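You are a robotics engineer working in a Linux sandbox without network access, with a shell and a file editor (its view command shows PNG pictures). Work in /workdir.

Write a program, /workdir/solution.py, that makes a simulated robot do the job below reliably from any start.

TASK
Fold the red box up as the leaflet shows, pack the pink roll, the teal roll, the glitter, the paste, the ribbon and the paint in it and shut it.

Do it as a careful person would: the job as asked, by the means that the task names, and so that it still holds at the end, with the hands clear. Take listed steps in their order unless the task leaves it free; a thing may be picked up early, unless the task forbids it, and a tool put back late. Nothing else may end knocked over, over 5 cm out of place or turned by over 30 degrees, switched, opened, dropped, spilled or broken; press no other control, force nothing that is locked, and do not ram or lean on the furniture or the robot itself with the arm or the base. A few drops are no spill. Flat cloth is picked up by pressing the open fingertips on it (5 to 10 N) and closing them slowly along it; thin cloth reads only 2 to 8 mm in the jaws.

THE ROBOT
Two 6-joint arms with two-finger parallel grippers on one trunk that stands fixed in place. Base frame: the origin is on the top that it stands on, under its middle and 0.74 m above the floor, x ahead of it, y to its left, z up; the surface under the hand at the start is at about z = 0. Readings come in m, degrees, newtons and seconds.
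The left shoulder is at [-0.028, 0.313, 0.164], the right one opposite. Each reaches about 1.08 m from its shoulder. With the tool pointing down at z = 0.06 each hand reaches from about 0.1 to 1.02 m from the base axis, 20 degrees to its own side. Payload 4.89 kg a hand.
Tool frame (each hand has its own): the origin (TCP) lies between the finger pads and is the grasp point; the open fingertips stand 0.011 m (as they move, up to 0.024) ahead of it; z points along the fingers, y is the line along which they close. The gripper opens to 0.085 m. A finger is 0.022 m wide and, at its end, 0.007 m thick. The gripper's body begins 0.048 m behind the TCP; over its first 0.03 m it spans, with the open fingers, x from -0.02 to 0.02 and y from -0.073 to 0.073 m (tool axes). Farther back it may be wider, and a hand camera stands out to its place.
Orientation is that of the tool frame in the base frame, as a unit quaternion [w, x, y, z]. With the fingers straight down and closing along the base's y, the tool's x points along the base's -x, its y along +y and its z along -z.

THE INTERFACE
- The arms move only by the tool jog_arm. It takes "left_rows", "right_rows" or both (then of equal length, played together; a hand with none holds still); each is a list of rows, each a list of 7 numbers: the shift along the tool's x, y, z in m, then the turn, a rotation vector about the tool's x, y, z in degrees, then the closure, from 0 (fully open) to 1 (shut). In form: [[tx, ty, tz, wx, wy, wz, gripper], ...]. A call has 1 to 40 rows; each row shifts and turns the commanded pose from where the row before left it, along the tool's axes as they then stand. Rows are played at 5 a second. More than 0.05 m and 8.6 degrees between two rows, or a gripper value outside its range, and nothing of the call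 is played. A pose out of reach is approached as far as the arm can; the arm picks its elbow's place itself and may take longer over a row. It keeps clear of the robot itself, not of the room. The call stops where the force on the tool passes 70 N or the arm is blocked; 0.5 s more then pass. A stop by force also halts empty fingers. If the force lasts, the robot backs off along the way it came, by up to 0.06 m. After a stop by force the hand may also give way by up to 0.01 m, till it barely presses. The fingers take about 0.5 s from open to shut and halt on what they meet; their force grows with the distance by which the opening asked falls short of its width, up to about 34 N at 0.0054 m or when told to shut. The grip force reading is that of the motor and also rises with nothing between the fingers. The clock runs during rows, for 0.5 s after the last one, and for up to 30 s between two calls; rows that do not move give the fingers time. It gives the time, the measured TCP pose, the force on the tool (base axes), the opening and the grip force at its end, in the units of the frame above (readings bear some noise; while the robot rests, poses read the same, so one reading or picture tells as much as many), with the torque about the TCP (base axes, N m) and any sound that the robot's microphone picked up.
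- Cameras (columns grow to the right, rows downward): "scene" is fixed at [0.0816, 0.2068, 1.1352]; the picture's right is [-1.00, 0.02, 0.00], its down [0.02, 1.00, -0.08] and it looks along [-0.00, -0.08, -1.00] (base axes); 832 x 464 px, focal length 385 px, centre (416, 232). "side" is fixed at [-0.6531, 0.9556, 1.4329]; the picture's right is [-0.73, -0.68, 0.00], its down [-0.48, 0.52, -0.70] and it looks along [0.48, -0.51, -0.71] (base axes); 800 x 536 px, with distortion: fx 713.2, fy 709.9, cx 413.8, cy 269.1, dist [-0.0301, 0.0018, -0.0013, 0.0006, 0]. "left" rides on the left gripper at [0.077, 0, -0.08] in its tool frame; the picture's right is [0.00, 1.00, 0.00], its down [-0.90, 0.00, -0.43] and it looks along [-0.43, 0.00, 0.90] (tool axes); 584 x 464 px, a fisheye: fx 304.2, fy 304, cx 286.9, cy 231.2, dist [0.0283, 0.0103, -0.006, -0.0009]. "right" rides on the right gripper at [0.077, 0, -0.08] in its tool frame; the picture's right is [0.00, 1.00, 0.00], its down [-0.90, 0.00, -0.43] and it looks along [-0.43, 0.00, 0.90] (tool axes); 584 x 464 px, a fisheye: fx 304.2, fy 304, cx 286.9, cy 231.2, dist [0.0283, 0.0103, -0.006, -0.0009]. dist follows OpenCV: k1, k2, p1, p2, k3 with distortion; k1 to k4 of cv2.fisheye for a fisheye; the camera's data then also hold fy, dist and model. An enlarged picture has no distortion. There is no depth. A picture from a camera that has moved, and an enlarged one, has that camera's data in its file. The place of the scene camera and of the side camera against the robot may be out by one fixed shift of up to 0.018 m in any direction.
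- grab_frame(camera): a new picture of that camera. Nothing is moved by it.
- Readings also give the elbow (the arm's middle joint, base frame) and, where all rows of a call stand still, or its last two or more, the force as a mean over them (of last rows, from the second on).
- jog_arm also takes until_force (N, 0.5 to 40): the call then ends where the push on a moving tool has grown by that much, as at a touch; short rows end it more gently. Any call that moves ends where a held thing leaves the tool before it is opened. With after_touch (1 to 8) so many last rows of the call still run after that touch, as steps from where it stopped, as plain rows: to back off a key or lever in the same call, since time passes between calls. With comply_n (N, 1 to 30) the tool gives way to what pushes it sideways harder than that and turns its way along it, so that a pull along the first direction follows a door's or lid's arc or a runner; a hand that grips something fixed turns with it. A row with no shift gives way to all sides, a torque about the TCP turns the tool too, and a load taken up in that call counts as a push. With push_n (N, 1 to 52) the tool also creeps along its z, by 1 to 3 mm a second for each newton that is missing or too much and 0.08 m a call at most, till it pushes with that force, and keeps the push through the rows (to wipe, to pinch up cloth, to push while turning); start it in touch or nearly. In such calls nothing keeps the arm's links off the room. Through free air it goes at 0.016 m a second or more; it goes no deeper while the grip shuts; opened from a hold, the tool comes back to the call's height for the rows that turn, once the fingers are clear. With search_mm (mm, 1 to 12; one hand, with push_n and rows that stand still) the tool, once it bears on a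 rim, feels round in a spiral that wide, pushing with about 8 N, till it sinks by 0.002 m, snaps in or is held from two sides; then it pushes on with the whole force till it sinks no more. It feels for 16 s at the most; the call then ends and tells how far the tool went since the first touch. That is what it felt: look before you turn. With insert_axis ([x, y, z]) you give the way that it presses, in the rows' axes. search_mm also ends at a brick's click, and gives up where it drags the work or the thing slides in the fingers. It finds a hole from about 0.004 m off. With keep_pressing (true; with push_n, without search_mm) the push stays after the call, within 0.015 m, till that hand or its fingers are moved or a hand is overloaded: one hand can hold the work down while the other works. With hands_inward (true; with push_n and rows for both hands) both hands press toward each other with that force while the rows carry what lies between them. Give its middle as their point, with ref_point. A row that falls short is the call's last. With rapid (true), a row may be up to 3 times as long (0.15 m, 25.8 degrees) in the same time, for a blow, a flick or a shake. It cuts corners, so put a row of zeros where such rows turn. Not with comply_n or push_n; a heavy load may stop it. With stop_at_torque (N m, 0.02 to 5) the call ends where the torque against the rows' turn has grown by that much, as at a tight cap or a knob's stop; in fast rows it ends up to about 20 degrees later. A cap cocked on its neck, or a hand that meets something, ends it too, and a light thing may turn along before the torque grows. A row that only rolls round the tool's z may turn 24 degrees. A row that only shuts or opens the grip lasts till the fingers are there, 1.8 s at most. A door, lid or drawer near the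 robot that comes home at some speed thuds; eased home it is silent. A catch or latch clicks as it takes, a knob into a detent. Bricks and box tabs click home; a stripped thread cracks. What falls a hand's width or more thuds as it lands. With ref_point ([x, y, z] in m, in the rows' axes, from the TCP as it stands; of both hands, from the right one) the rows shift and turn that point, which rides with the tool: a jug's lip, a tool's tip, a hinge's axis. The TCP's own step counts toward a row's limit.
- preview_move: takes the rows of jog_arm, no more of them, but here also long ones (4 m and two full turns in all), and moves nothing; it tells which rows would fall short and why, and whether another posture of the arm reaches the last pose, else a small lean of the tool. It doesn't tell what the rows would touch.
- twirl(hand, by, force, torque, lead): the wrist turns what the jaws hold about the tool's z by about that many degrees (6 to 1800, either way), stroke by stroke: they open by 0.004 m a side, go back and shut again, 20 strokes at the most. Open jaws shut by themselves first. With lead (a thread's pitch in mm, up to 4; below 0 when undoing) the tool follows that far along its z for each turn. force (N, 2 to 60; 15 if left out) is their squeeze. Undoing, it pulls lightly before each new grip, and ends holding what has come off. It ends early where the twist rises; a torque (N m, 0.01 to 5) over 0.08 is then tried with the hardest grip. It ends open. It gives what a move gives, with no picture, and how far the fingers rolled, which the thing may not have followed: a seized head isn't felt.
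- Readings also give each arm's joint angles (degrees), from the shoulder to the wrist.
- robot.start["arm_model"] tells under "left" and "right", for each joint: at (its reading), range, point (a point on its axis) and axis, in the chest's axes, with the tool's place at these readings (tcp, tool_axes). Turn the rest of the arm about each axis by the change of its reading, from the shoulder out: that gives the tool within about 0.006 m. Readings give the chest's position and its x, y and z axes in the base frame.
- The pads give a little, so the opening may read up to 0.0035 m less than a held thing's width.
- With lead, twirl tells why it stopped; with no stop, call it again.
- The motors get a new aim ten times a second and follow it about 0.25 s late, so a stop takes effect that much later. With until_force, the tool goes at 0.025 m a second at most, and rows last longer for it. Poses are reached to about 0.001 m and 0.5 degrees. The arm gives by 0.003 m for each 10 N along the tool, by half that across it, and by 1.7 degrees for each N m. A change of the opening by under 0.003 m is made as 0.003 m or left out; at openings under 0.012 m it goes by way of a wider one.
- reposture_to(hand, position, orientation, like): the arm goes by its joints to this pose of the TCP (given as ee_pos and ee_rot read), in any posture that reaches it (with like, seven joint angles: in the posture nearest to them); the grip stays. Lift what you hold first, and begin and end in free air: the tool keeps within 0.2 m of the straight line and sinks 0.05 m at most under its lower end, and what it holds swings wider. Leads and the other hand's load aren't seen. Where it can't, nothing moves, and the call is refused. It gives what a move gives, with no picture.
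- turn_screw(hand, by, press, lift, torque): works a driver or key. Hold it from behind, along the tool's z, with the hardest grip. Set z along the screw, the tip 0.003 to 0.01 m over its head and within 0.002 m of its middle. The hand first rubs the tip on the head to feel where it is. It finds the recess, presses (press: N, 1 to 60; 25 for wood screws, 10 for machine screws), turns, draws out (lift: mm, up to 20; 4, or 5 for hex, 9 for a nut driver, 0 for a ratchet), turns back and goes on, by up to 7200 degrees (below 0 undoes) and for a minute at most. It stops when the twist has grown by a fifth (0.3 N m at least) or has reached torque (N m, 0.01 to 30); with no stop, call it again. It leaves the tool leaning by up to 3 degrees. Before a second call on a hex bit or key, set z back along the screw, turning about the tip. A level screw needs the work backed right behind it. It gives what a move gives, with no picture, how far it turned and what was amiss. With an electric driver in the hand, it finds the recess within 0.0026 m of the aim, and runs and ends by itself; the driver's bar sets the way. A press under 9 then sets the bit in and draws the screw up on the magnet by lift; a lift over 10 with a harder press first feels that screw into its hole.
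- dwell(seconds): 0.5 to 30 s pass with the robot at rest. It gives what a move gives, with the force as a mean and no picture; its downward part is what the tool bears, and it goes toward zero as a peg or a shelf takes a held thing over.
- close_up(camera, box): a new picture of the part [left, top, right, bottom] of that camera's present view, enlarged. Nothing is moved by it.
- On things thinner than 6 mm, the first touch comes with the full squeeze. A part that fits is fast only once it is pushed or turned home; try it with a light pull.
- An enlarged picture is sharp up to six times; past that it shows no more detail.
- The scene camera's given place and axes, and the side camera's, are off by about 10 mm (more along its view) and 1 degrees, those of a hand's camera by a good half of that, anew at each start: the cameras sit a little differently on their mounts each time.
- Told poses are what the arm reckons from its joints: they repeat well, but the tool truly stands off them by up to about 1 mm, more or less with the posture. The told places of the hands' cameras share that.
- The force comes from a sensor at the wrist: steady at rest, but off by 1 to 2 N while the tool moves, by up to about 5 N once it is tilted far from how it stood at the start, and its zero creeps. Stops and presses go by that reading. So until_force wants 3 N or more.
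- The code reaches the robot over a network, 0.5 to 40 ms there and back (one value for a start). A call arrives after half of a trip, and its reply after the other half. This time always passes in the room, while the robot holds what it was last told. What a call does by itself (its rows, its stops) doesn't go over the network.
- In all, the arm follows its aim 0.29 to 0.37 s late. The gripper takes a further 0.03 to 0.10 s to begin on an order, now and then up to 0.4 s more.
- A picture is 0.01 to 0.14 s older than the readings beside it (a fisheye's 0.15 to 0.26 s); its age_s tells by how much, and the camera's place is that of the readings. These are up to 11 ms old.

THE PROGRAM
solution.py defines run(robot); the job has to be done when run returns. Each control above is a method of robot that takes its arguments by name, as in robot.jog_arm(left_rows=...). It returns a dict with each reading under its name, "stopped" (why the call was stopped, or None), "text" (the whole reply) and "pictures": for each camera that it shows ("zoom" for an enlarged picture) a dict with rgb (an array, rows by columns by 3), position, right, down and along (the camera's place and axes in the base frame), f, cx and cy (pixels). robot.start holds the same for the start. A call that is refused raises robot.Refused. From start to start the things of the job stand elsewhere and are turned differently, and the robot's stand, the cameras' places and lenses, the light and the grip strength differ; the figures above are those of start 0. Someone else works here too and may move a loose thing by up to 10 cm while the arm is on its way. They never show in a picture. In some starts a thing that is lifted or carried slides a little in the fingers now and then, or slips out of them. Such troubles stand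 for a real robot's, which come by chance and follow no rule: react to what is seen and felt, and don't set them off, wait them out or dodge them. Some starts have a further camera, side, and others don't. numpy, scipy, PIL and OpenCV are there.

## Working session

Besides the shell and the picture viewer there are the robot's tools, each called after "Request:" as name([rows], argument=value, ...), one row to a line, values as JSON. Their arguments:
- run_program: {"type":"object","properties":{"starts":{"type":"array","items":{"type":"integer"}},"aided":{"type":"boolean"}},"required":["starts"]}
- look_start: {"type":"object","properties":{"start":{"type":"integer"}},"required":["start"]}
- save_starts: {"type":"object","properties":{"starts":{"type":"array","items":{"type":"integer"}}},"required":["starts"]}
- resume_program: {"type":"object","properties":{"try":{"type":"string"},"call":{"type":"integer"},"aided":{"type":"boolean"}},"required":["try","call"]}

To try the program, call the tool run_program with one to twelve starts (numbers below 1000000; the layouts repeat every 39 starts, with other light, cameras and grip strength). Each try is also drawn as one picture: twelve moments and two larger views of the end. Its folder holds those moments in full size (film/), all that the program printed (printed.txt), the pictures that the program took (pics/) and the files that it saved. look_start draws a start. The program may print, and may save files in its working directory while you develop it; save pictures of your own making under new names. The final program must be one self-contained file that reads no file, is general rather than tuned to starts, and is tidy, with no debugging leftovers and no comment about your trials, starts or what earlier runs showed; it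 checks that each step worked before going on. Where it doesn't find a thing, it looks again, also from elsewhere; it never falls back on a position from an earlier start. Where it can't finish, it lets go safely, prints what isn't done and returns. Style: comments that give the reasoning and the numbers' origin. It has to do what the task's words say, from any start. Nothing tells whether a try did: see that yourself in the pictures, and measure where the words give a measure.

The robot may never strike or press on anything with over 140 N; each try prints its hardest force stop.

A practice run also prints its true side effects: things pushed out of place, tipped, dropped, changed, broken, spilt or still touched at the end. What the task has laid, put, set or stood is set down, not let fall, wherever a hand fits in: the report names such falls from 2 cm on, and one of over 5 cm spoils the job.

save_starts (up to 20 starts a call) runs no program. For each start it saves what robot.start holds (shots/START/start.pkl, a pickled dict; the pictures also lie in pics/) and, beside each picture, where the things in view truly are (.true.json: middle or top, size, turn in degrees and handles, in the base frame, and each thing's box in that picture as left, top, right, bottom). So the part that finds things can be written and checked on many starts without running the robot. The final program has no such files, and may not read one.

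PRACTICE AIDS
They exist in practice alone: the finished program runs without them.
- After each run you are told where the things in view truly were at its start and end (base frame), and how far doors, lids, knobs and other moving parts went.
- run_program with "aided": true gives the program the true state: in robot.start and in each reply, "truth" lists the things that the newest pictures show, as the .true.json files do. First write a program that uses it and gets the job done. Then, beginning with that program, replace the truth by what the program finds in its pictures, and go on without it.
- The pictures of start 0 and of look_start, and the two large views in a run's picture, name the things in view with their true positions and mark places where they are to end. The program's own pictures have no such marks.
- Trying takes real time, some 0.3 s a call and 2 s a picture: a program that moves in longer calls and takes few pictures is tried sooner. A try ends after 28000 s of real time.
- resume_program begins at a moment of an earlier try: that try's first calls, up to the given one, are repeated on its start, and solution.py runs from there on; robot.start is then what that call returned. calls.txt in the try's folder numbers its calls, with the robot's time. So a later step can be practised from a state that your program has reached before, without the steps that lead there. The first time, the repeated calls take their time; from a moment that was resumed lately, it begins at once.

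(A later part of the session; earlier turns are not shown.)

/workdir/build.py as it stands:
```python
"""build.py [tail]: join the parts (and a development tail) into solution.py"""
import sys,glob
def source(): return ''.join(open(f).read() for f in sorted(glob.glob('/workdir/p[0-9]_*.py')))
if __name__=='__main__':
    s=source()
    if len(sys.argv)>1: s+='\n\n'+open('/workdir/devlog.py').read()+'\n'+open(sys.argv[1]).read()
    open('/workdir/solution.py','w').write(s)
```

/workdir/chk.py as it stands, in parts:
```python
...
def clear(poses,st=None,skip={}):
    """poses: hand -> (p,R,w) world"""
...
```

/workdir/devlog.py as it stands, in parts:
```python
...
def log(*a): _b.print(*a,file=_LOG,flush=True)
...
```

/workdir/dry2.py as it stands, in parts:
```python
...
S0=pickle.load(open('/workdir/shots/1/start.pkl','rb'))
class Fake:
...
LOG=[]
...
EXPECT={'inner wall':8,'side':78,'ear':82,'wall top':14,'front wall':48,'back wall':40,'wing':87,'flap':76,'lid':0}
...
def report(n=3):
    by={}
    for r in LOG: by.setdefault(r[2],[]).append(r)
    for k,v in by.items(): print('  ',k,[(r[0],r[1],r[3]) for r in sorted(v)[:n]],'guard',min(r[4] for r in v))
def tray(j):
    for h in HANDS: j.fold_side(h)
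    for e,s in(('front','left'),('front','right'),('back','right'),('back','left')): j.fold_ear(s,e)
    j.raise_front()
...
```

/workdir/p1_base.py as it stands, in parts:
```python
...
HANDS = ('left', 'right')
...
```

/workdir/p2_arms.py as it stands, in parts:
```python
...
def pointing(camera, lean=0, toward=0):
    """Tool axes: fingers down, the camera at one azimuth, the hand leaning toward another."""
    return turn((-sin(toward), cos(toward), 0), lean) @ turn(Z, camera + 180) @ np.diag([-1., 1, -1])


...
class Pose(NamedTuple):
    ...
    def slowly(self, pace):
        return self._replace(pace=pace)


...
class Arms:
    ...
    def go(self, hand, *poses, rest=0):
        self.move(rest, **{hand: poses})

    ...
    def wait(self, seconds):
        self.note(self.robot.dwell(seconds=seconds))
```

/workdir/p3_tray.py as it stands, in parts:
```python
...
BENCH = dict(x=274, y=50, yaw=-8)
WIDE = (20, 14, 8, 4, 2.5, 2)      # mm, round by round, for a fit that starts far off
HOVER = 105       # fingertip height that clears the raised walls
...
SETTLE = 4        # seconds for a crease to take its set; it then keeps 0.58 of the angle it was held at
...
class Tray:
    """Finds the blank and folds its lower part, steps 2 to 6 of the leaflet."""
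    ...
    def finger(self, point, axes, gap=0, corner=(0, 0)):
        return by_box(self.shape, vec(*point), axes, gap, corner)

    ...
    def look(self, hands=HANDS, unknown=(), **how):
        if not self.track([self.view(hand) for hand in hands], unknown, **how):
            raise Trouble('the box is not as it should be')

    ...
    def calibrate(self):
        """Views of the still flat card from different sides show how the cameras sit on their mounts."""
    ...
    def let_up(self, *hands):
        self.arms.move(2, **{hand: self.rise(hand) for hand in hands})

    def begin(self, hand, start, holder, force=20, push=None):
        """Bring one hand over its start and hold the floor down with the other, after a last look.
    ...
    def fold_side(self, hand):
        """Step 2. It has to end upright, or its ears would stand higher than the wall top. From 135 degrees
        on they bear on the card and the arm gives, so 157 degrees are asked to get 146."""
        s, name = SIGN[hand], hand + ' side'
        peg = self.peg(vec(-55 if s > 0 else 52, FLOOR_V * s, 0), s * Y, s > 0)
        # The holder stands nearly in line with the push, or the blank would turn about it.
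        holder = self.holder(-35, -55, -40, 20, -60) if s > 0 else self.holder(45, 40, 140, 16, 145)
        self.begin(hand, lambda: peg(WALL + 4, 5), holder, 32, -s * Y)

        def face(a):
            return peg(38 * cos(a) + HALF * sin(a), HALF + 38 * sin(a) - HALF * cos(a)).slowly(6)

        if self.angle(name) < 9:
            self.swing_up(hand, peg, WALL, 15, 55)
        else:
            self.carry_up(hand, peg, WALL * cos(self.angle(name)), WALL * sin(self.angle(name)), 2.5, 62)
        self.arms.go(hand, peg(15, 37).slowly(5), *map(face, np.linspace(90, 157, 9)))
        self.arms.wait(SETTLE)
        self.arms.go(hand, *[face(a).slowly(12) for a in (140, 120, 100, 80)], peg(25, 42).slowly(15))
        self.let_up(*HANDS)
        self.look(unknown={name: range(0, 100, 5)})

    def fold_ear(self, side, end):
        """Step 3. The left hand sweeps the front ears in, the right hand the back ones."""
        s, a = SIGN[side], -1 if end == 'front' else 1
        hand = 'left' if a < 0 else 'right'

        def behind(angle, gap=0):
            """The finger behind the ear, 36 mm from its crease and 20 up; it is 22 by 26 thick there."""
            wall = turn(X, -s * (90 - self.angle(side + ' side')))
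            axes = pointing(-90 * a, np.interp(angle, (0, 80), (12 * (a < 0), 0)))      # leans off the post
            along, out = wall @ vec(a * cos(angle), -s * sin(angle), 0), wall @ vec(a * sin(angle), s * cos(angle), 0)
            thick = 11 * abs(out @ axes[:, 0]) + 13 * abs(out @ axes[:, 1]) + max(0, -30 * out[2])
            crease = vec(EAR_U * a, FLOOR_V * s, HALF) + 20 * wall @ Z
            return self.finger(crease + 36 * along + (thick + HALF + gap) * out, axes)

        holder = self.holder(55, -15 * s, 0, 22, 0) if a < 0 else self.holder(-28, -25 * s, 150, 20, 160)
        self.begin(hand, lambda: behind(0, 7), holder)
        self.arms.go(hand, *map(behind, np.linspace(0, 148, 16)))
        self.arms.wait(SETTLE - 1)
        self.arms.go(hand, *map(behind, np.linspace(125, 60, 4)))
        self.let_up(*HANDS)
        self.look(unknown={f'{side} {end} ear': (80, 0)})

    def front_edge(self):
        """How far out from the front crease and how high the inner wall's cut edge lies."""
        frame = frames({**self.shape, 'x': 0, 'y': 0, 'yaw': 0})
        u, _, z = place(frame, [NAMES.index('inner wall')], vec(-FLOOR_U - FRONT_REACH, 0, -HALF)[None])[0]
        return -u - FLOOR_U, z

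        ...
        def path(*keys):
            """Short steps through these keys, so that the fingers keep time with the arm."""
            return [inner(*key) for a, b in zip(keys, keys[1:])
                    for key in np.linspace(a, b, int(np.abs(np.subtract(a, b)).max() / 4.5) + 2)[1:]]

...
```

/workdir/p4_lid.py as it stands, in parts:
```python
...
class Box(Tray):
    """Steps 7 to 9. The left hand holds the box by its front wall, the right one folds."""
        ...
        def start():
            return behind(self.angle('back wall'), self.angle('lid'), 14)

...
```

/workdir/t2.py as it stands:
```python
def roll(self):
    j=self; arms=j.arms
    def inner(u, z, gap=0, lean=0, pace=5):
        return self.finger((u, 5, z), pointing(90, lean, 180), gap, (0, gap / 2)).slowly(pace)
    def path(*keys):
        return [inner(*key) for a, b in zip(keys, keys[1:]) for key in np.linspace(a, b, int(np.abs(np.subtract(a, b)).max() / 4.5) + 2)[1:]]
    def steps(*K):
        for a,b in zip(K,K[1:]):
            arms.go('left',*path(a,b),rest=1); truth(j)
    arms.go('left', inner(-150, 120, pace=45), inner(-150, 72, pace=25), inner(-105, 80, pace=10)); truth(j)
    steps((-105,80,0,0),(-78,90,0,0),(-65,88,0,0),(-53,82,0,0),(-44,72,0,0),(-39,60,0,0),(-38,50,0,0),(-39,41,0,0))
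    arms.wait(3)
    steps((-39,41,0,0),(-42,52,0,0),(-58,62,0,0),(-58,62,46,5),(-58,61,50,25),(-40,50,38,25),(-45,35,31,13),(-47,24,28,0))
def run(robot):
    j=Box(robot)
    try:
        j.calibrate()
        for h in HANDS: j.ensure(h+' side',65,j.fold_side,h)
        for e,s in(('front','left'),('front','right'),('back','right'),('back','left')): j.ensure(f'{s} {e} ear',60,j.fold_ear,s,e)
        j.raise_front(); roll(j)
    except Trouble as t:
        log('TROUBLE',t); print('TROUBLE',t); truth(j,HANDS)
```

Request:
run_program(starts=[35,17,9,8], aided=true)

```text
start 35: the program ran to its end; ended at 114 s after 59 calls; force stops 1, the hardest at 81 N; side effects: none; picture: runs/036_start35/film.png
truly, at the start (base frame, m): red box middle [0.16, 0.096, 0.002], turned -93.0 degrees; roll middle [0.047, -0.147, 0.017], turned -88.0 degrees; red box inside top [0.162, 0.096, 0.003], turned -93.0 degrees; roll middle [0.049, -0.223, 0.017], turned -88.0 degrees; glitter middle [0.119, -0.145, 0.018], turned -88.0 degrees; paste middle [0.121, -0.221, 0.018], turned -88.0 degrees; ribbon middle [0.191, -0.142, 0.017], turned -88.0 degrees; paint middle [0.193, -0.218, 0.017], turned -88.0 degrees; red box right lid wing middle [0.347, -0.015, 0.002], turned to 0.0 degrees (shut 90.0, open 0.0); red box lid flap middle [0.436, 0.082, 0.002], turned to 0.0 degrees (shut 90.0, open 0.0); red box lid middle [0.349, 0.086, 0.002], turned to 0.0 degrees (shut 90.0, open 0.0); red box right back ear middle [0.251, -0.021, 0.002], turned to 0.0 degrees (shut 90.0, open 0.0); red box back wall middle [0.257, 0.091, 0.002], turned to -0.0 degrees (shut 90.0, open 0.0); red box left lid wing middle [0.358, 0.187, 0.002], turned to 0.0 degrees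 (shut 90.0, open 0.0); red box right side middle [0.154, -0.016, 0.002], turned to -0.0 degrees (shut 90.0, open 0.0); red box left back ear middle [0.263, 0.203, 0.002], turned to 0.0 degrees (shut 90.0, open 0.0)
truly, at the end (base frame, m): red box middle [0.278, 0.047, 0.002], turned -97.0 degrees; roll middle [0.047, -0.147, 0.017], turned -88.0 degrees; red box inside top [0.28, 0.047, 0.003], turned -97.0 degrees; roll middle [0.049, -0.223, 0.017], turned -88.0 degrees; glitter middle [0.119, -0.145, 0.018], turned -88.0 degrees; paste middle [0.121, -0.221, 0.018], turned -88.0 degrees; ribbon middle [0.191, -0.142, 0.017], turned -88.0 degrees; paint middle [0.193, -0.218, 0.017], turned -88.0 degrees; red box right front ear middle [0.172, -0.045, 0.024], turned to -26.0 degrees (shut 90.0, open 0.0); red box right side middle [0.267, -0.044, 0.027], turned to 79.7 degrees (shut 90.0, open 0.0); red box back wall middle [0.375, 0.036, 0.002], turned to -0.2 degrees (shut 90.0, open 0.0); red box left back ear middle [0.383, 0.139, 0.025], turned to -27.2 degrees (shut 90.0, open 0.0); red box left side middle [0.288, 0.137, 0.027], turned to 80.0 degrees (shut 90.0, open 0.0); red box right back ear middle [0.359, -0.068, 0.024], turned to -28.7 degrees (shut 90.0, open 0.0); red box front wall middle [0.181, 0.058, 0.002], turned to 0.9 degrees (shut 90.0, open 0.0); red box wall top middle [0.153, 0.061, 0.002], turned to -0.0 degrees (shut 90.0, open 0.0)
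truly, parts that move: red box right lid wing turns from 90 (shut) to 0 (open) degrees: 0 at the start, 0 to 0.2 on the way, 0.2 at the end; red box lid flap turns from 90 (shut) to 0 (open) degrees: 0 at the start, 0 to 0.2 on the way, 0.2 at the end; red box lid turns from 90 (shut) to 0 (open) degrees: 0 at the start, -0.1 to 0 on the way, 0 at the end; red box right back ear turns from 90 (shut) to 0 (open) degrees: 0 at the start, -56.1 to 0.2 on the way, -28.7 at the end; red box back wall turns from 90 (shut) to 0 (open) degrees: -0 at the start, -0.5 to 0.2 on the way, -0.2 at the end; red box left lid wing turns from 90 (shut) to 0 (open) degrees: 0 at the start, 0 to 0 on the way, 0 at the end; red box right side turns from 90 (shut) to 0 (open) degrees: -0 at the start, -0 to 154.1 on the way, 79.7 at the end; red box left back ear turns from 90 (shut) to 0 (open) degrees: 0 at the start, -55.8 to 0 on the way, -27.2 at the end
left front ear: an arm was stopped: stopped in row 7 (left hand): the force on the tool passed its limit at 81 N (the readings are from after the stop); the commanded pose is now the measured one
right front ear: an arm was stopped: it fell short
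TROUBLE an arm was stopped: it fell short

start 17: the program ran to its end; ended at 141 s after 75 calls; force stops 2, the hardest at 82 N; side effects: none; picture: runs/036_start17/film.png
truly, at the start (base frame, m): red box middle [0.15, 0.068, 0.002], turned -77.0 degrees; roll middle [0.051, -0.143, 0.017], turned -94.0 degrees; red box inside top [0.151, 0.068, 0.003], turned -77.0 degrees; roll middle [0.045, -0.218, 0.017], turned -94.0 degrees; glitter middle [0.123, -0.148, 0.018], turned -94.0 degrees; paste middle [0.117, -0.224, 0.018], turned -94.0 degrees; ribbon middle [0.195, -0.154, 0.017], turned -94.0 degrees; paint middle [0.189, -0.23, 0.017], turned -94.0 degrees; crimper leaflet middle [0.634, -0.15, 0.633], turned -90.0 degrees; red box right lid wing middle [0.36, 0.013, 0.002], turned to 0.0 degrees (shut 90.0, open 0.0); red box right back ear middle [0.269, -0.019, 0.002], turned to 0.0 degrees (shut 90.0, open 0.0); board of kit goods middle [0.12, -0.186, 0.004], turned -94.0 degrees; red box lid middle [0.334, 0.111, 0.002], turned to 0.0 degrees (shut 90.0, open 0.0); red box lid flap middle [0.419, 0.131, 0.002], turned to 0.0 degrees (shut 90.0, open 0.0); red box back wall middle [0.244, 0.09, 0.002], turned to -0.0 degrees (shut 90.0, open 0.0); red box right side middle [0.175, -0.041, 0.002], turned to -0.0 degrees (shut 90.0, open 0.0)
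truly, at the end (base frame, m): red box middle [0.282, 0.049, 0.002], turned -97.0 degrees; roll middle [0.051, -0.143, 0.017], turned -94.0 degrees; red box inside top [0.283, 0.049, 0.003], turned -97.0 degrees; roll middle [0.045, -0.218, 0.017], turned -94.0 degrees; glitter middle [0.123, -0.148, 0.018], turned -94.0 degrees; paste middle [0.117, -0.224, 0.018], turned -94.0 degrees; ribbon middle [0.195, -0.154, 0.017], turned -94.0 degrees; paint middle [0.189, -0.23, 0.017], turned -94.0 degrees; red box right front ear middle [0.174, -0.04, 0.024], turned to -18.2 degrees (shut 90.0, open 0.0); red box right side middle [0.27, -0.043, 0.026], turned to 75.9 degrees (shut 90.0, open 0.0); red box back wall middle [0.378, 0.037, 0.002], turned to -0.1 degrees (shut 90.0, open 0.0); red box left back ear middle [0.387, 0.141, 0.024], turned to -27.6 degrees (shut 90.0, open 0.0); red box left side middle [0.293, 0.14, 0.027], turned to 79.7 degrees (shut 90.0, open 0.0); red box right back ear middle [0.364, -0.063, 0.024], turned to -19.3 degrees (shut 90.0, open 0.0); red box front wall middle [0.185, 0.061, 0.002], turned to 0.9 degrees (shut 90.0, open 0.0); red box wall top middle [0.157, 0.065, 0.002], turned to -0.0 degrees (shut 90.0, open 0.0)
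truly, parts that move: red box right lid wing turns from 90 (shut) to 0 (open) degrees: 0 at the start, 0 to 0.2 on the way, 0.2 at the end; red box right back ear turns from 90 (shut) to 0 (open) degrees: 0 at the start, -43.3 to 0.2 on the way, -19.3 at the end; red box lid turns from 90 (shut) to 0 (open) degrees: 0 at the start, -0.1 to 0 on the way, 0 at the end; red box lid flap turns from 90 (shut) to 0 (open) degrees: 0 at the start, 0 to 0.2 on the way, 0.2 at the end; red box back wall turns from 90 (shut) to 0 (open) degrees: -0 at the start, -0.3 to 0.2 on the way, -0.1 at the end; red box right side turns from 90 (shut) to 0 (open) degrees: -0 at the start, -0 to 150.6 on the way, 75.9 at the end; red box left back ear turns from 90 (shut) to 0 (open) degrees: 0 at the start, -27.9 to 0 on the way, -27.6 at the end; red box left lid wing turns from 90 (shut) to 0 (open) degrees: 0 at the start, 0 to 0 on the way, 0 at the end
left front ear: an arm was stopped: stopped in row 7 (left hand): the force on the tool passed its limit at 82 N (the readings are from after the stop); the commanded pose is now the measured one
left front ear: an arm was stopped: stopped in row 7 (left hand): the force on the tool passed its limit at 82 N (the readings are from after the stop); the commanded pose is now the measured one
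right front ear: an arm was stopped: it fell short
TROUBLE an arm was stopped: it fell short

start 9: the program ran to its end; ended at 114 s after 59 calls; force stops 1, the hardest at 80 N; side effects: none; picture: runs/036_start9/film.png
truly, at the start (base frame, m): red box middle [0.18, 0.064, 0.002], turned -90.0 degrees; roll middle [0.077, -0.133, 0.017], turned -99.0 degrees; red box inside top [0.181, 0.064, 0.003], turned -90.0 degrees; roll middle [0.066, -0.209, 0.017], turned -99.0 degrees; glitter middle [0.149, -0.144, 0.018], turned -99.0 degrees; paste middle [0.137, -0.219, 0.018], turned -99.0 degrees; ribbon middle [0.22, -0.155, 0.017], turned -99.0 degrees; paint middle [0.208, -0.23, 0.017], turned -99.0 degrees; crimper leaflet middle [0.634, -0.15, 0.633], turned -90.0 degrees; red box right lid wing middle [0.371, -0.039, 0.002], turned to 0.0 degrees (shut 90.0, open 0.0); red box right back ear middle [0.276, -0.049, 0.002], turned to 0.0 degrees (shut 90.0, open 0.0); red box lid middle [0.369, 0.063, 0.002], turned to 0.0 degrees (shut 90.0, open 0.0); red box lid flap middle [0.456, 0.062, 0.002], turned to 0.0 degrees (shut 90.0, open 0.0); board of kit goods middle [0.143, -0.182, 0.004], turned -99.0 degrees; red box back wall middle [0.277, 0.063, 0.002], turned to -0.0 degrees (shut 90.0, open 0.0); red box right side middle [0.179, -0.048, 0.002], turned to -0.0 degrees (shut 90.0, open 0.0)
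truly, at the end (base frame, m): red box middle [0.282, 0.047, 0.002], turned -98.0 degrees; roll middle [0.077, -0.133, 0.017], turned -99.0 degrees; red box inside top [0.284, 0.047, 0.003], turned -98.0 degrees; roll middle [0.066, -0.209, 0.017], turned -99.0 degrees; glitter middle [0.149, -0.144, 0.018], turned -99.0 degrees; paste middle [0.137, -0.219, 0.018], turned -99.0 degrees; ribbon middle [0.22, -0.155, 0.017], turned -99.0 degrees; paint middle [0.208, -0.23, 0.017], turned -99.0 degrees; red box right front ear middle [0.173, -0.04, 0.024], turned to -18.3 degrees (shut 90.0, open 0.0); red box right side middle [0.269, -0.045, 0.026], turned to 76.0 degrees (shut 90.0, open 0.0); red box back wall middle [0.379, 0.034, 0.002], turned to -0.1 degrees (shut 90.0, open 0.0); red box left back ear middle [0.389, 0.138, 0.024], turned to -29.6 degrees (shut 90.0, open 0.0); red box left side middle [0.295, 0.137, 0.027], turned to 80.5 degrees (shut 90.0, open 0.0); red box right back ear middle [0.363, -0.067, 0.024], turned to -18.4 degrees (shut 90.0, open 0.0); red box front wall middle [0.186, 0.061, 0.002], turned to 0.9 degrees (shut 90.0, open 0.0); red box wall top middle [0.157, 0.065, 0.002], turned to -0.0 degrees (shut 90.0, open 0.0)
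truly, parts that move: red box right lid wing turns from 90 (shut) to 0 (open) degrees: 0 at the start, 0 to 0.2 on the way, 0.2 at the end; red box right back ear turns from 90 (shut) to 0 (open) degrees: 0 at the start, -42.7 to 0.2 on the way, -18.4 at the end; red box lid turns from 90 (shut) to 0 (open) degrees: 0 at the start, -0.1 to 0.1 on the way, 0 at the end; red box lid flap turns from 90 (shut) to 0 (open) degrees: 0 at the start, 0 to 0.2 on the way, 0.2 at the end; red box back wall turns from 90 (shut) to 0 (open) degrees: -0 at the start, -0.2 to 0.2 on the way, -0.1 at the end; red box right side turns from 90 (shut) to 0 (open) degrees: -0 at the start, -0 to 150.4 on the way, 76 at the end; red box left back ear turns from 90 (shut) to 0 (open) degrees: 0 at the start, -60.2 to 0 on the way, -29.6 at the end; red box left lid wing turns from 90 (shut) to 0 (open) degrees: 0 at the start, 0 to 0 on the way, 0 at the end
left front ear: an arm was stopped: stopped in row 7 (left hand): the force on the tool passed its limit at 80 N (the readings are from after the stop); the commanded pose is now the measured one
right front ear: an arm was stopped: it fell short
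TROUBLE an arm was stopped: it fell short

start 8: the program ran to its end; ended at 187 s after 96 calls; force stops 4, the hardest at 86 N; side effects: none; picture: runs/036_start8/film.png
truly, at the start (base frame, m): red box middle [0.183, 0.095, 0.002], turned -92.0 degrees; roll middle [0.07, -0.147, 0.017], turned -86.0 degrees; red box inside top [0.185, 0.095, 0.003], turned -92.0 degrees; roll middle [0.076, -0.222, 0.017], turned -86.0 degrees; glitter middle [0.142, -0.141, 0.018], turned -86.0 degrees; paste middle [0.148, -0.217, 0.018], turned -86.0 degrees; ribbon middle [0.214, -0.136, 0.017], turned -86.0 degrees; paint middle [0.22, -0.212, 0.017], turned -86.0 degrees; red box right lid wing middle [0.371, -0.013, 0.002], turned to 0.0 degrees (shut 90.0, open 0.0); red box lid middle [0.372, 0.088, 0.002], turned to 0.0 degrees (shut 90.0, open 0.0); red box lid flap middle [0.459, 0.084, 0.002], turned to 0.0 degrees (shut 90.0, open 0.0); red box right back ear middle [0.275, -0.021, 0.002], turned to 0.0 degrees (shut 90.0, open 0.0); red box back wall middle [0.28, 0.091, 0.002], turned to -0.0 degrees (shut 90.0, open 0.0); red box left lid wing middle [0.379, 0.189, 0.002], turned to 0.0 degrees (shut 90.0, open 0.0); crimper leaflet middle [0.634, -0.15, 0.633], turned -90.0 degrees; red box right side middle [0.179, -0.017, 0.002], turned to -0.0 degrees (shut 90.0, open 0.0)
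truly, at the end (base frame, m): red box middle [0.281, 0.056, 0.002], turned -102.0 degrees; roll middle [0.07, -0.147, 0.017], turned -86.0 degrees; red box inside top [0.282, 0.056, 0.003], turned -102.0 degrees; roll middle [0.076, -0.222, 0.017], turned -86.0 degrees; glitter middle [0.142, -0.141, 0.018], turned -86.0 degrees; paste middle [0.148, -0.217, 0.018], turned -86.0 degrees; ribbon middle [0.214, -0.136, 0.017], turned -86.0 degrees; paint middle [0.22, -0.212, 0.017], turned -86.0 degrees; red box right side middle [0.258, -0.051, 0.014], turned to 26.9 degrees (shut 90.0, open 0.0); red box left side middle [0.299, 0.145, 0.027], turned to 81.0 degrees (shut 90.0, open 0.0); red box right front ear middle [0.163, -0.031, 0.012], turned to -2.2 degrees (shut 90.0, open 0.0); red box front wall middle [0.185, 0.076, 0.002], turned to 0.8 degrees (shut 90.0, open 0.0); red box right back ear middle [0.353, -0.071, 0.013], turned to -2.7 degrees (shut 90.0, open 0.0); red box back wall middle [0.376, 0.036, 0.002], turned to -0.3 degrees (shut 90.0, open 0.0); red box wall top middle [0.157, 0.082, 0.002], turned to 0.0 degrees (shut 90.0, open 0.0); red box left front ear middle [0.209, 0.177, 0.025], turned to -26.2 degrees (shut 90.0, open 0.0)
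truly, parts that move: red box right lid wing turns from 90 (shut) to 0 (open) degrees: 0 at the start, 0 to 1.4 on the way, 1.4 at the end; red box lid turns from 90 (shut) to 0 (open) degrees: 0 at the start, -0.3 to 0.1 on the way, 0.1 at the end; red box lid flap turns from 90 (shut) to 0 (open) degrees: 0 at the start, 0 to 0.2 on the way, 0.2 at the end; red box right back ear turns from 90 (shut) to 0 (open) degrees: 0 at the start, -36.3 to 0.2 on the way, -2.7 at the end; red box back wall turns from 90 (shut) to 0 (open) degrees: -0 at the start, -0.6 to 0.3 on the way, -0.3 at the end; red box left lid wing turns from 90 (shut) to 0 (open) degrees: 0 at the start, 0 to 0 on the way, 0 at the end; red box right side turns from 90 (shut) to 0 (open) degrees: -0 at the start, -0 to 148.9 on the way, 26.9 at the end; red box left back ear turns from 90 (shut) to 0 (open) degrees: 0 at the start, -29.4 to 0 on the way, -29.4 at the end
left front ear: an arm was stopped: stopped in row 7 (left hand): the force on the tool passed its limit at 86 N (the readings are from after the stop); the commanded pose is now the measured one
right front ear: an arm was stopped: stopped in row 8 (left hand): the force on the tool passed its limit at 70 N (the readings are from after the stop); the commanded pose is now the measured one
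right front ear: an arm was stopped: stopped in row 6 (left hand): the force on the tool passed its limit at 70 N (the readings are from after the stop); the commanded pose is now the measured one
right front ear: an arm was stopped: stopped in row 7 (left hand): the force on the tool passed its limit at 83 N (the readings are from after the stop); the commanded pose is now the measured one
TROUBLE the right front ear does not stay folded
```

```bash
cd /workdir; sed -n 21,52p runs/036_start35/log.txt | cut -c1-150; sed -n 21,48p runs/036_start9/log.txt | grep -E "LOOK|fold_side:70" | cut -c1-150;  sed -n 21,60p runs/036_start8/log.txt | grep -E "LOOK|fold_side:70" | cut -c1-150
```

```text
#25 46s fold_side:702 l(-54.8 65.6 23.1) F(-3.5 16.0 18.1) w0.0 | r(-35.2 -55.4 5.8) F(-2.4 -7.9 26.4) w0.0  
#26 50s fold_side:703 l(-54.8 63.5 19.3) F(-1.8 6.8 6.3) w0.0 | r(-35.2 -55.4 5.9) F(-2.8 -7.4 26.4) w0.0  
#27 53s fold_side:704 l(-55.2 121.8 41.5) F(0.1 -0.7 0.2) w0.0 | r(-35.1 -55.4 5.9) F(-2.6 -7.0 26.3) w0.0  
#28 55s fold_side:705 l(-55.1 121.8 105.6) F(-0.1 -0.6 -0.3) w0.0 | r(-35.6 -54.8 107.7) F(0.3 0.0 -0.3) w0.0  
  #30 LOOK fold_side:706 ok 171 0.07 269.7 49.3 -7.1 [271 48 -7] Ls=87[88] Lb=0[-27] Lf=0[-27]
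#31 61s fold_side:693 l(44.9 39.7 110.1) F(-0.6 -0.2 0.5) w0.0 | r(52.1 -152.3 110.4) F(-0.6 0.8 -0.1) w0.0  
  #33 LOOK fold_side:693 ok 283 0.02 270.0 49.3 -7.2 [271 48 -7] Ls=89[88] Lb=0[-27] Lf=0[-27]
#34 64s press:614 l(45.2 39.6 5.5) F(-5.8 2.3 28.0) w0.0 | r(52.2 -152.7 5.9) F(-0.7 0.4 -0.7) w0.0  
#35 65s fold_side:693 l(45.2 39.6 5.5) F(-3.7 6.7 28.1) w0.0 | r(52.3 -152.7 5.9) F(-0.8 0.2 -0.6) w0.0  
#36 67s swing_up:665 l(45.3 39.5 5.5) F(-3.1 6.4 27.8) w0.0 | r(52.6 -152.5 0.2) F(-1.4 -1.0 3.6) w0.0  
#37 69s swing_up:672 l(45.3 39.4 5.5) F(-3.1 6.4 27.9) w0.0 | r(51.8 -149.4 0.2) F(-3.2 -9.4 4.0) w0.0  
#38 70s swing_up:675 l(45.3 39.4 5.5) F(-2.9 6.3 28.0) w0.0 | r(51.7 -149.3 0.2) F(-1.4 -15.9 5.3) w0.0  
#39 73s swing_up:676 l(45.4 39.6 5.5) F(-2.7 6.9 27.9) w0.0 | r(52.5 -126.1 42.1) F(-1.0 -9.9 8.5) w0.0  
#40 76s fold_side:702 l(45.4 39.6 5.4) F(-2.5 6.8 27.8) w0.0 | r(52.3 -66.3 23.1) F(-1.5 -18.0 16.7) w0.0  
#41 81s fold_side:703 l(45.5 39.7 5.5) F(-2.3 7.2 27.9) w0.0 | r(52.5 -63.5 19.7) F(0.5 -7.7 5.4) w0.0  
#42 83s fold_side:704 l(45.5 39.5 5.5) F(-2.5 6.6 28.0) w0.0 | r(52.3 -121.0 42.5) F(-0.3 0.8 0.0) w0.0  
#43 85s fold_side:705 l(43.3 37.8 107.4) F(0.0 -0.3 0.2) w0.0 | r(52.0 -121.8 106.6) F(0.1 0.1 -0.5) w0.0  
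  #45 LOOK fold_side:706 ok 241 0.04 269.3 49.4 -7.3 [271 47 -7] Ls=89[88] Rs=86[88] Rb=0[-28] Lb=0[-27] Rf=0[-28] Lf=0[-27]
#46 91s fold_ear:723 l(-104.3 106.5 126.4) F(0.6 -0.6 0.2) w0.0 | r(54.9 -14.6 111.5) F(-0.3 -0.4 0.4) w0.0  
  #48 LOOK fold_ear:723 ok 223 0.06 270.1 47.1 -7.0 [271 47 -7] Ls=86[88] Rs=87[88] Rb=0[-28] Lb=0[-27] Lf=0[-27]
#49 93s press:614 l(-102.0 109.4 47.0) F(2.2 -0.1 5.5) w0.0 | r(54.6 -14.7 20.5) F(-0.1 -0.3 0.4) w0.0  STOP stopped in row 7 (left hand): the force o
#50 96s withdraw:563 l(-92.2 109.6 127.8) F(-0.1 -0.7 -0.4) w0.0 | r(73.1 -14.6 128.1) F(0.2 0.1 -0.5) w0.0  
#51 102s survey:548 l(3.4 -27.2 230.6) F(-0.1 -0.3 0.2) w84.7 | r(215.8 -282.7 216.4) F(0.1 1.2 -1.2) w0.0  
  #52 LOOK survey:551 ok 192 0.03 272.0 44.2 -7.0 [273 42 -7] Ls=80[80] Rs=87[88] Rb=0[-28] Lb=0[-27] Rf=0[-28] Lf=80[-26]
#53 109s fold_ear:723 l(-104.8 -109.3 126.1) F(0.2 -0.3 -0.2) w0.0 | r(54.7 14.9 111.2) F(-0.5 0.4 0.7) w0.0  
  #55 LOOK fold_ear:723 ok 119 0.03 271.3 43.1 -6.8 [273 42 -7] Ls=79[80] Rs=87[88] Rb=0[-28] Lb=0[-27] Rf=0[-28] Lf=80
#56 112s press:614 l(-102.6 -111.0 45.2) F(-6.1 3.1 64.8) w0.0 | r(55.4 15.4 6.4) F(-4.4 -4.2 18.1) w0.0  
#57 114s withdraw:563 l(-94.8 -108.5 103.2) F(0.1 -0.9 -0.1) w0.0 | r(74.3 14.9 121.9) F(-0.7 -0.2 -0.6) w0.0  
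TROUBLE an arm was stopped: it fell short
     #59 TRUE [278 47 -7] Ls=80 Rs=80 Rb=-29 Lb=-27 Rf=-26
#25 50s fold_side:704 l(-55.0 121.4 41.4) F(0.4 0.1 -0.5) w0.0 | r(-35.0 -55.8 6.4) F(-2.7 -6.1 28.3) w0.0  
#26 52s fold_side:705 l(-55.6 121.8 105.7) F(0.3 0.7 0.2) w0.0 | r(-36.3 -55.8 107.7) F(-0.2 0.5 -1.8) w0.0  
  #28 LOOK fold_side:706 ok 177 0.06 274.1 45.9 -7.9 [274 46 -8] Ls=88[88] Lb=0[-30] Lf=0[-30]
  #31 LOOK fold_side:693 ok 312 0.02 273.3 45.6 -8.0 [274 46 -8] Ls=86[88] Lb=0[-30] Lf=0[-30]
#40 75s fold_side:702 l(45.0 39.8 5.8) F(-1.2 7.0 27.9) w0.0 | r(52.3 -66.1 23.8) F(-3.5 -13.2 16.3) w0.0  
#41 80s fold_side:703 l(45.1 39.8 5.8) F(-1.5 7.2 28.4) w0.0 | r(52.3 -64.4 21.2) F(-1.1 -6.2 9.1) w0.0  
#42 82s fold_side:704 l(45.1 39.8 5.8) F(-1.0 7.0 28.1) w0.0 | r(52.1 -123.3 42.4) F(-0.1 0.3 -0.5) w0.0  
#43 84s fold_side:705 l(43.1 38.7 107.5) F(1.2 1.5 -0.6) w0.0 | r(52.3 -123.4 106.1) F(-0.2 0.4 -0.1) w0.0  
  #45 LOOK fold_side:706 ok 254 0.03 273.1 45.1 -8.0 [274 46 -8] Ls=87[88] Rs=85[86] Rb=0[-19] Lb=0[-30] Rf=0[-19] Lf=0[-30]
  #48 LOOK fold_ear:723 ok 183 0.05 273.6 44.3 -8.2 [274 46 -8] Ls=87[88] Rs=87[86] Rb=0[-19] Lb=0[-30] Lf=0[-30]
  #52 LOOK survey:551 ok 205 0.03 276.3 40.6 -7.9 [276 42 -8] Ls=79[80] Rs=87[86] Rb=0[-19] Rf=0[-19] Lf=80[-28]
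  #55 LOOK fold_ear:723 ok 139 0.03 275.7 41.5 -7.7 [276 42 -8] Ls=78[80] Rs=84[86] Rb=0[-19] Lb=0[-30] Rf=0[-19] Lf=80
#25 46s fold_side:702 l(-55.3 66.4 23.4) F(-3.9 19.8 17.9) w0.0 | r(-34.9 -54.5 5.5) F(-2.1 -6.2 32.2) w0.0  
#26 50s fold_side:703 l(-55.1 64.0 19.8) F(-0.9 7.8 6.0) w0.0 | r(-34.8 -54.5 5.5) F(-2.3 -7.0 32.1) w0.0  
#27 53s fold_side:704 l(-55.4 121.1 42.3) F(0.2 0.1 -0.2) w0.0 | r(-34.8 -54.3 5.5) F(-2.1 -6.8 32.1) w0.0  
#28 55s fold_side:705 l(-55.3 121.6 106.0) F(-0.4 0.6 -0.1) w0.0 | r(-37.0 -54.4 108.8) F(0.5 -0.1 -0.5) w0.0  
  #30 LOOK fold_side:706 ok 196 0.06 275.1 47.1 -8.2 [275 48 -8] Ls=87[88] Lb=0[-29] Lf=0[-29]
  #33 LOOK fold_side:693 ok 311 0.02 275.6 46.2 -8.2 [275 48 -8] Ls=87[88] Lb=0[-29] Lf=0[-29]
#42 78s fold_side:702 l(45.3 39.2 6.2) F(0.6 6.3 30.6) w0.0 | r(52.2 -64.1 24.3) F(-3.3 -11.4 16.2) w0.0  
#43 83s fold_side:703 l(45.3 39.3 6.2) F(0.0 6.8 30.9) w0.0 | r(52.2 -63.0 22.4) F(-2.0 -6.4 10.0) w0.0  
#44 86s fold_side:704 l(45.3 39.2 6.2) F(0.2 6.4 30.8) w0.0 | r(52.3 -121.6 43.1) F(-0.1 0.2 0.1) w0.0  
#45 88s fold_side:705 l(42.9 39.3 107.1) F(1.2 0.4 0.6) w0.0 | r(52.2 -121.5 107.2) F(-0.3 0.4 -0.3) w0.0  
  #47 LOOK fold_side:706 ok 301 0.03 275.3 46.5 -8.3 [274 48 -8] Ls=87[88] Rs=83[85] Rb=0[-16] Lb=0[-29] Rf=0[-16] Lf=0[-29]
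  #50 LOOK fold_ear:723 ok 198 0.05 274.1 45.6 -8.6 [274 48 -8] Ls=84[88] Rs=87[85] Rb=0[-16] Lb=0[-29] Lf=0[-29]
  #54 LOOK survey:551 ok 203 0.03 276.9 43.3 -8.2 [276 44 -8] Ls=80[81] Rs=87[85] Rb=0[-16] Rf=0[-16] Lf=80[-28]
  #57 LOOK fold_ear:723 ok 120 0.03 276.6 43.8 -7.9 [276 44 -8] Ls=79[81] Rs=83[85] Rb=0[-16] Lb=0[-29] Rf=0[-16] Lf=80
  #61 LOOK survey:551 ok 167 0.06 279.2 44.5 -7.8 [278 45 -7] Ls=80[81] Rs=83[72] Rb=0[-16] Rf=0[-13] Lf=80[-26]
  #64 LOOK fold_ear:723 ok 155 0.03 278.9 45.1 -7.5 [278 45 -7] Ls=78[81] Rs=70[72] Rb=0[-16] Lb=0[-29] Rf=0[-13] Lf=80
  #71 LOOK fold_ear:728 ok 36 0.03 269.3 66.5 -0.1 [261 76 3] Ls=106 Rs=55[33] Rb=0[-3] Rf=0[-3] Lf=80
```

```bash
cd /workdir
python3 - <<'E'
s=open('p3_tray.py').read()
s=s.replace("np.linspace(90, 157, 9)","np.linspace(90, PEAK[0], 9)")
s=s.replace("for a in (140, 120, 100, 80)]","for a in np.linspace(PEAK[0], 80, 5)[1:]]")
s=s.replace("WIDE = (","PEAK = [144, 0]\nWIDE = (")
s=s.replace("""self.look(unknown={name: range(0, 100, 5)})""","""self.look(unknown={name: range(0, 100, 5), f'{hand} front ear': range(0, -45, -5), f'{hand} back ear': range(0, -45, -5)})""")
a=s.index("        holder = self.holder(55, -15 * s"); b=s.index("    def front_edge")
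s=s[:a]+'''        def beside(u, v):
            return self.finger((u, v * s, 28), pointing(-90)).slowly(15)

        name = f'{side} {end} ear'
        holder = self.holder(55, -15 * s, 0, 22, 0) if a < 0 else self.holder(-28, -25 * s, 150, 20, 160)
        self.begin(hand, lambda: behind(PEAK[1], 7), holder)
        self.arms.go(hand, *map(behind, np.arange(148, PEAK[1], -10)[::-1]))
        self.arms.wait(SETTLE - 1)
        self.arms.go(hand, *map(behind, np.linspace(125, 60, 4)))
        if end == 'back':
            # The sweeps drag the side back by some 8 degrees, where friction in its crease keeps it.
            self.arms.go(hand, beside(108, 118), beside(55, 118), beside(55, 97).slowly(6), rest=1)
            self.arms.go(hand, beside(55, 112).slowly(6))
            self.shape[side + ' side'] += 6
        self.let_up(*HANDS)
        self.look(unknown={name: (80, *range(50, -45, -10))})

'''+s[b:]
s=s.replace("""        self.arms.go(hand, *map(behind, np.linspace(125, 60, 4)))
        if end""","""        self.arms.go(hand, *map(behind, np.linspace(125, 60, 4)))
        if end""")
open('p3_tray.py','w').write(s)
t=open('t2.py').read()
t=t.replace("    j=Box(robot)\n","    j=Box(robot); x=round([t for t in robot.start['truth'] if t['name']=='red box'][0]['centre'][0]*1000)\n    PEAK[:]={160:(139,0),150:(144,-10),180:(149,-25),183:(156,-32)}[x]; log(PEAK)\n")
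open('t2.py','w').write(t)
E
python3 build.py t2.py; cat > /tmp/d.py <<'E'
import sys; sys.path.insert(0,'/workdir')
from dry2 import *
import dry2
def _look(self,hands=HANDS,unknown=(),**k):
    for n in unknown:
        if not(n.endswith('ear') and len(unknown)>1): self.shape[n]=next(v for k,v in EXPECT.items() if n.endswith(k))
Tray.look=_look; EXPECT['side']=84
for p in ((144,-10),(156,-32)):
    PEAK[:]=p; j=Tray(Fake(S0)); j.shape=dict(BENCH); j.calibrate(); LOG.clear(); tray(j); report(6)
E
python3 /tmp/d.py
```

```text
   fold_side [(16, 'arms', 703), (20, 'l leaf', 694), (20, 'l leaf', 694), (20, 'l leaf', 700), (23, 'r board', 700), (24, 'arms', 694)] guard 25
   fold_ear [(12, 'r leaf', 728), (12, 'r leaf', 734), (14, 'arms', 729), (14, 'r leaf', 728), (16, 'l post', 729), (17, 'l post', 731)] guard 2
   raise_front [(10, 'l post', 750), (10, 'l post', 750), (10, 'l post', 758), (11, 'l post', 754), (11, 'l post', 754), (15, 'l post', 756)] guard 10
   carry_up [(11, 'l post', 684)] guard 11
   fold_side [(16, 'arms', 703), (16, 'arms', 705), (20, 'l leaf', 694), (20, 'l leaf', 694), (20, 'l leaf', 700), (23, 'r board', 700)] guard 19
   fold_ear [(3, 'r leaf', 728), (5, 'r leaf', 728), (12, 'r leaf', 729), (12, 'r leaf', 734), (14, 'l board', 728), (16, 'l post', 729)] guard -6
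   raise_front [(10, 'l post', 750), (10, 'l post', 750), (10, 'l post', 758), (11, 'l post', 754), (11, 'l post', 754), (15, 'l post', 756)] guard 10
   carry_up [(11, 'l post', 684)] guard 11
```

```bash
cd /workdir; sed -i 's/180:(149,-25),183:(156,-32)/180:(149,-20),183:(156,-25)/' t2.py; python3 build.py t2.py
```

```text
(no output)
```

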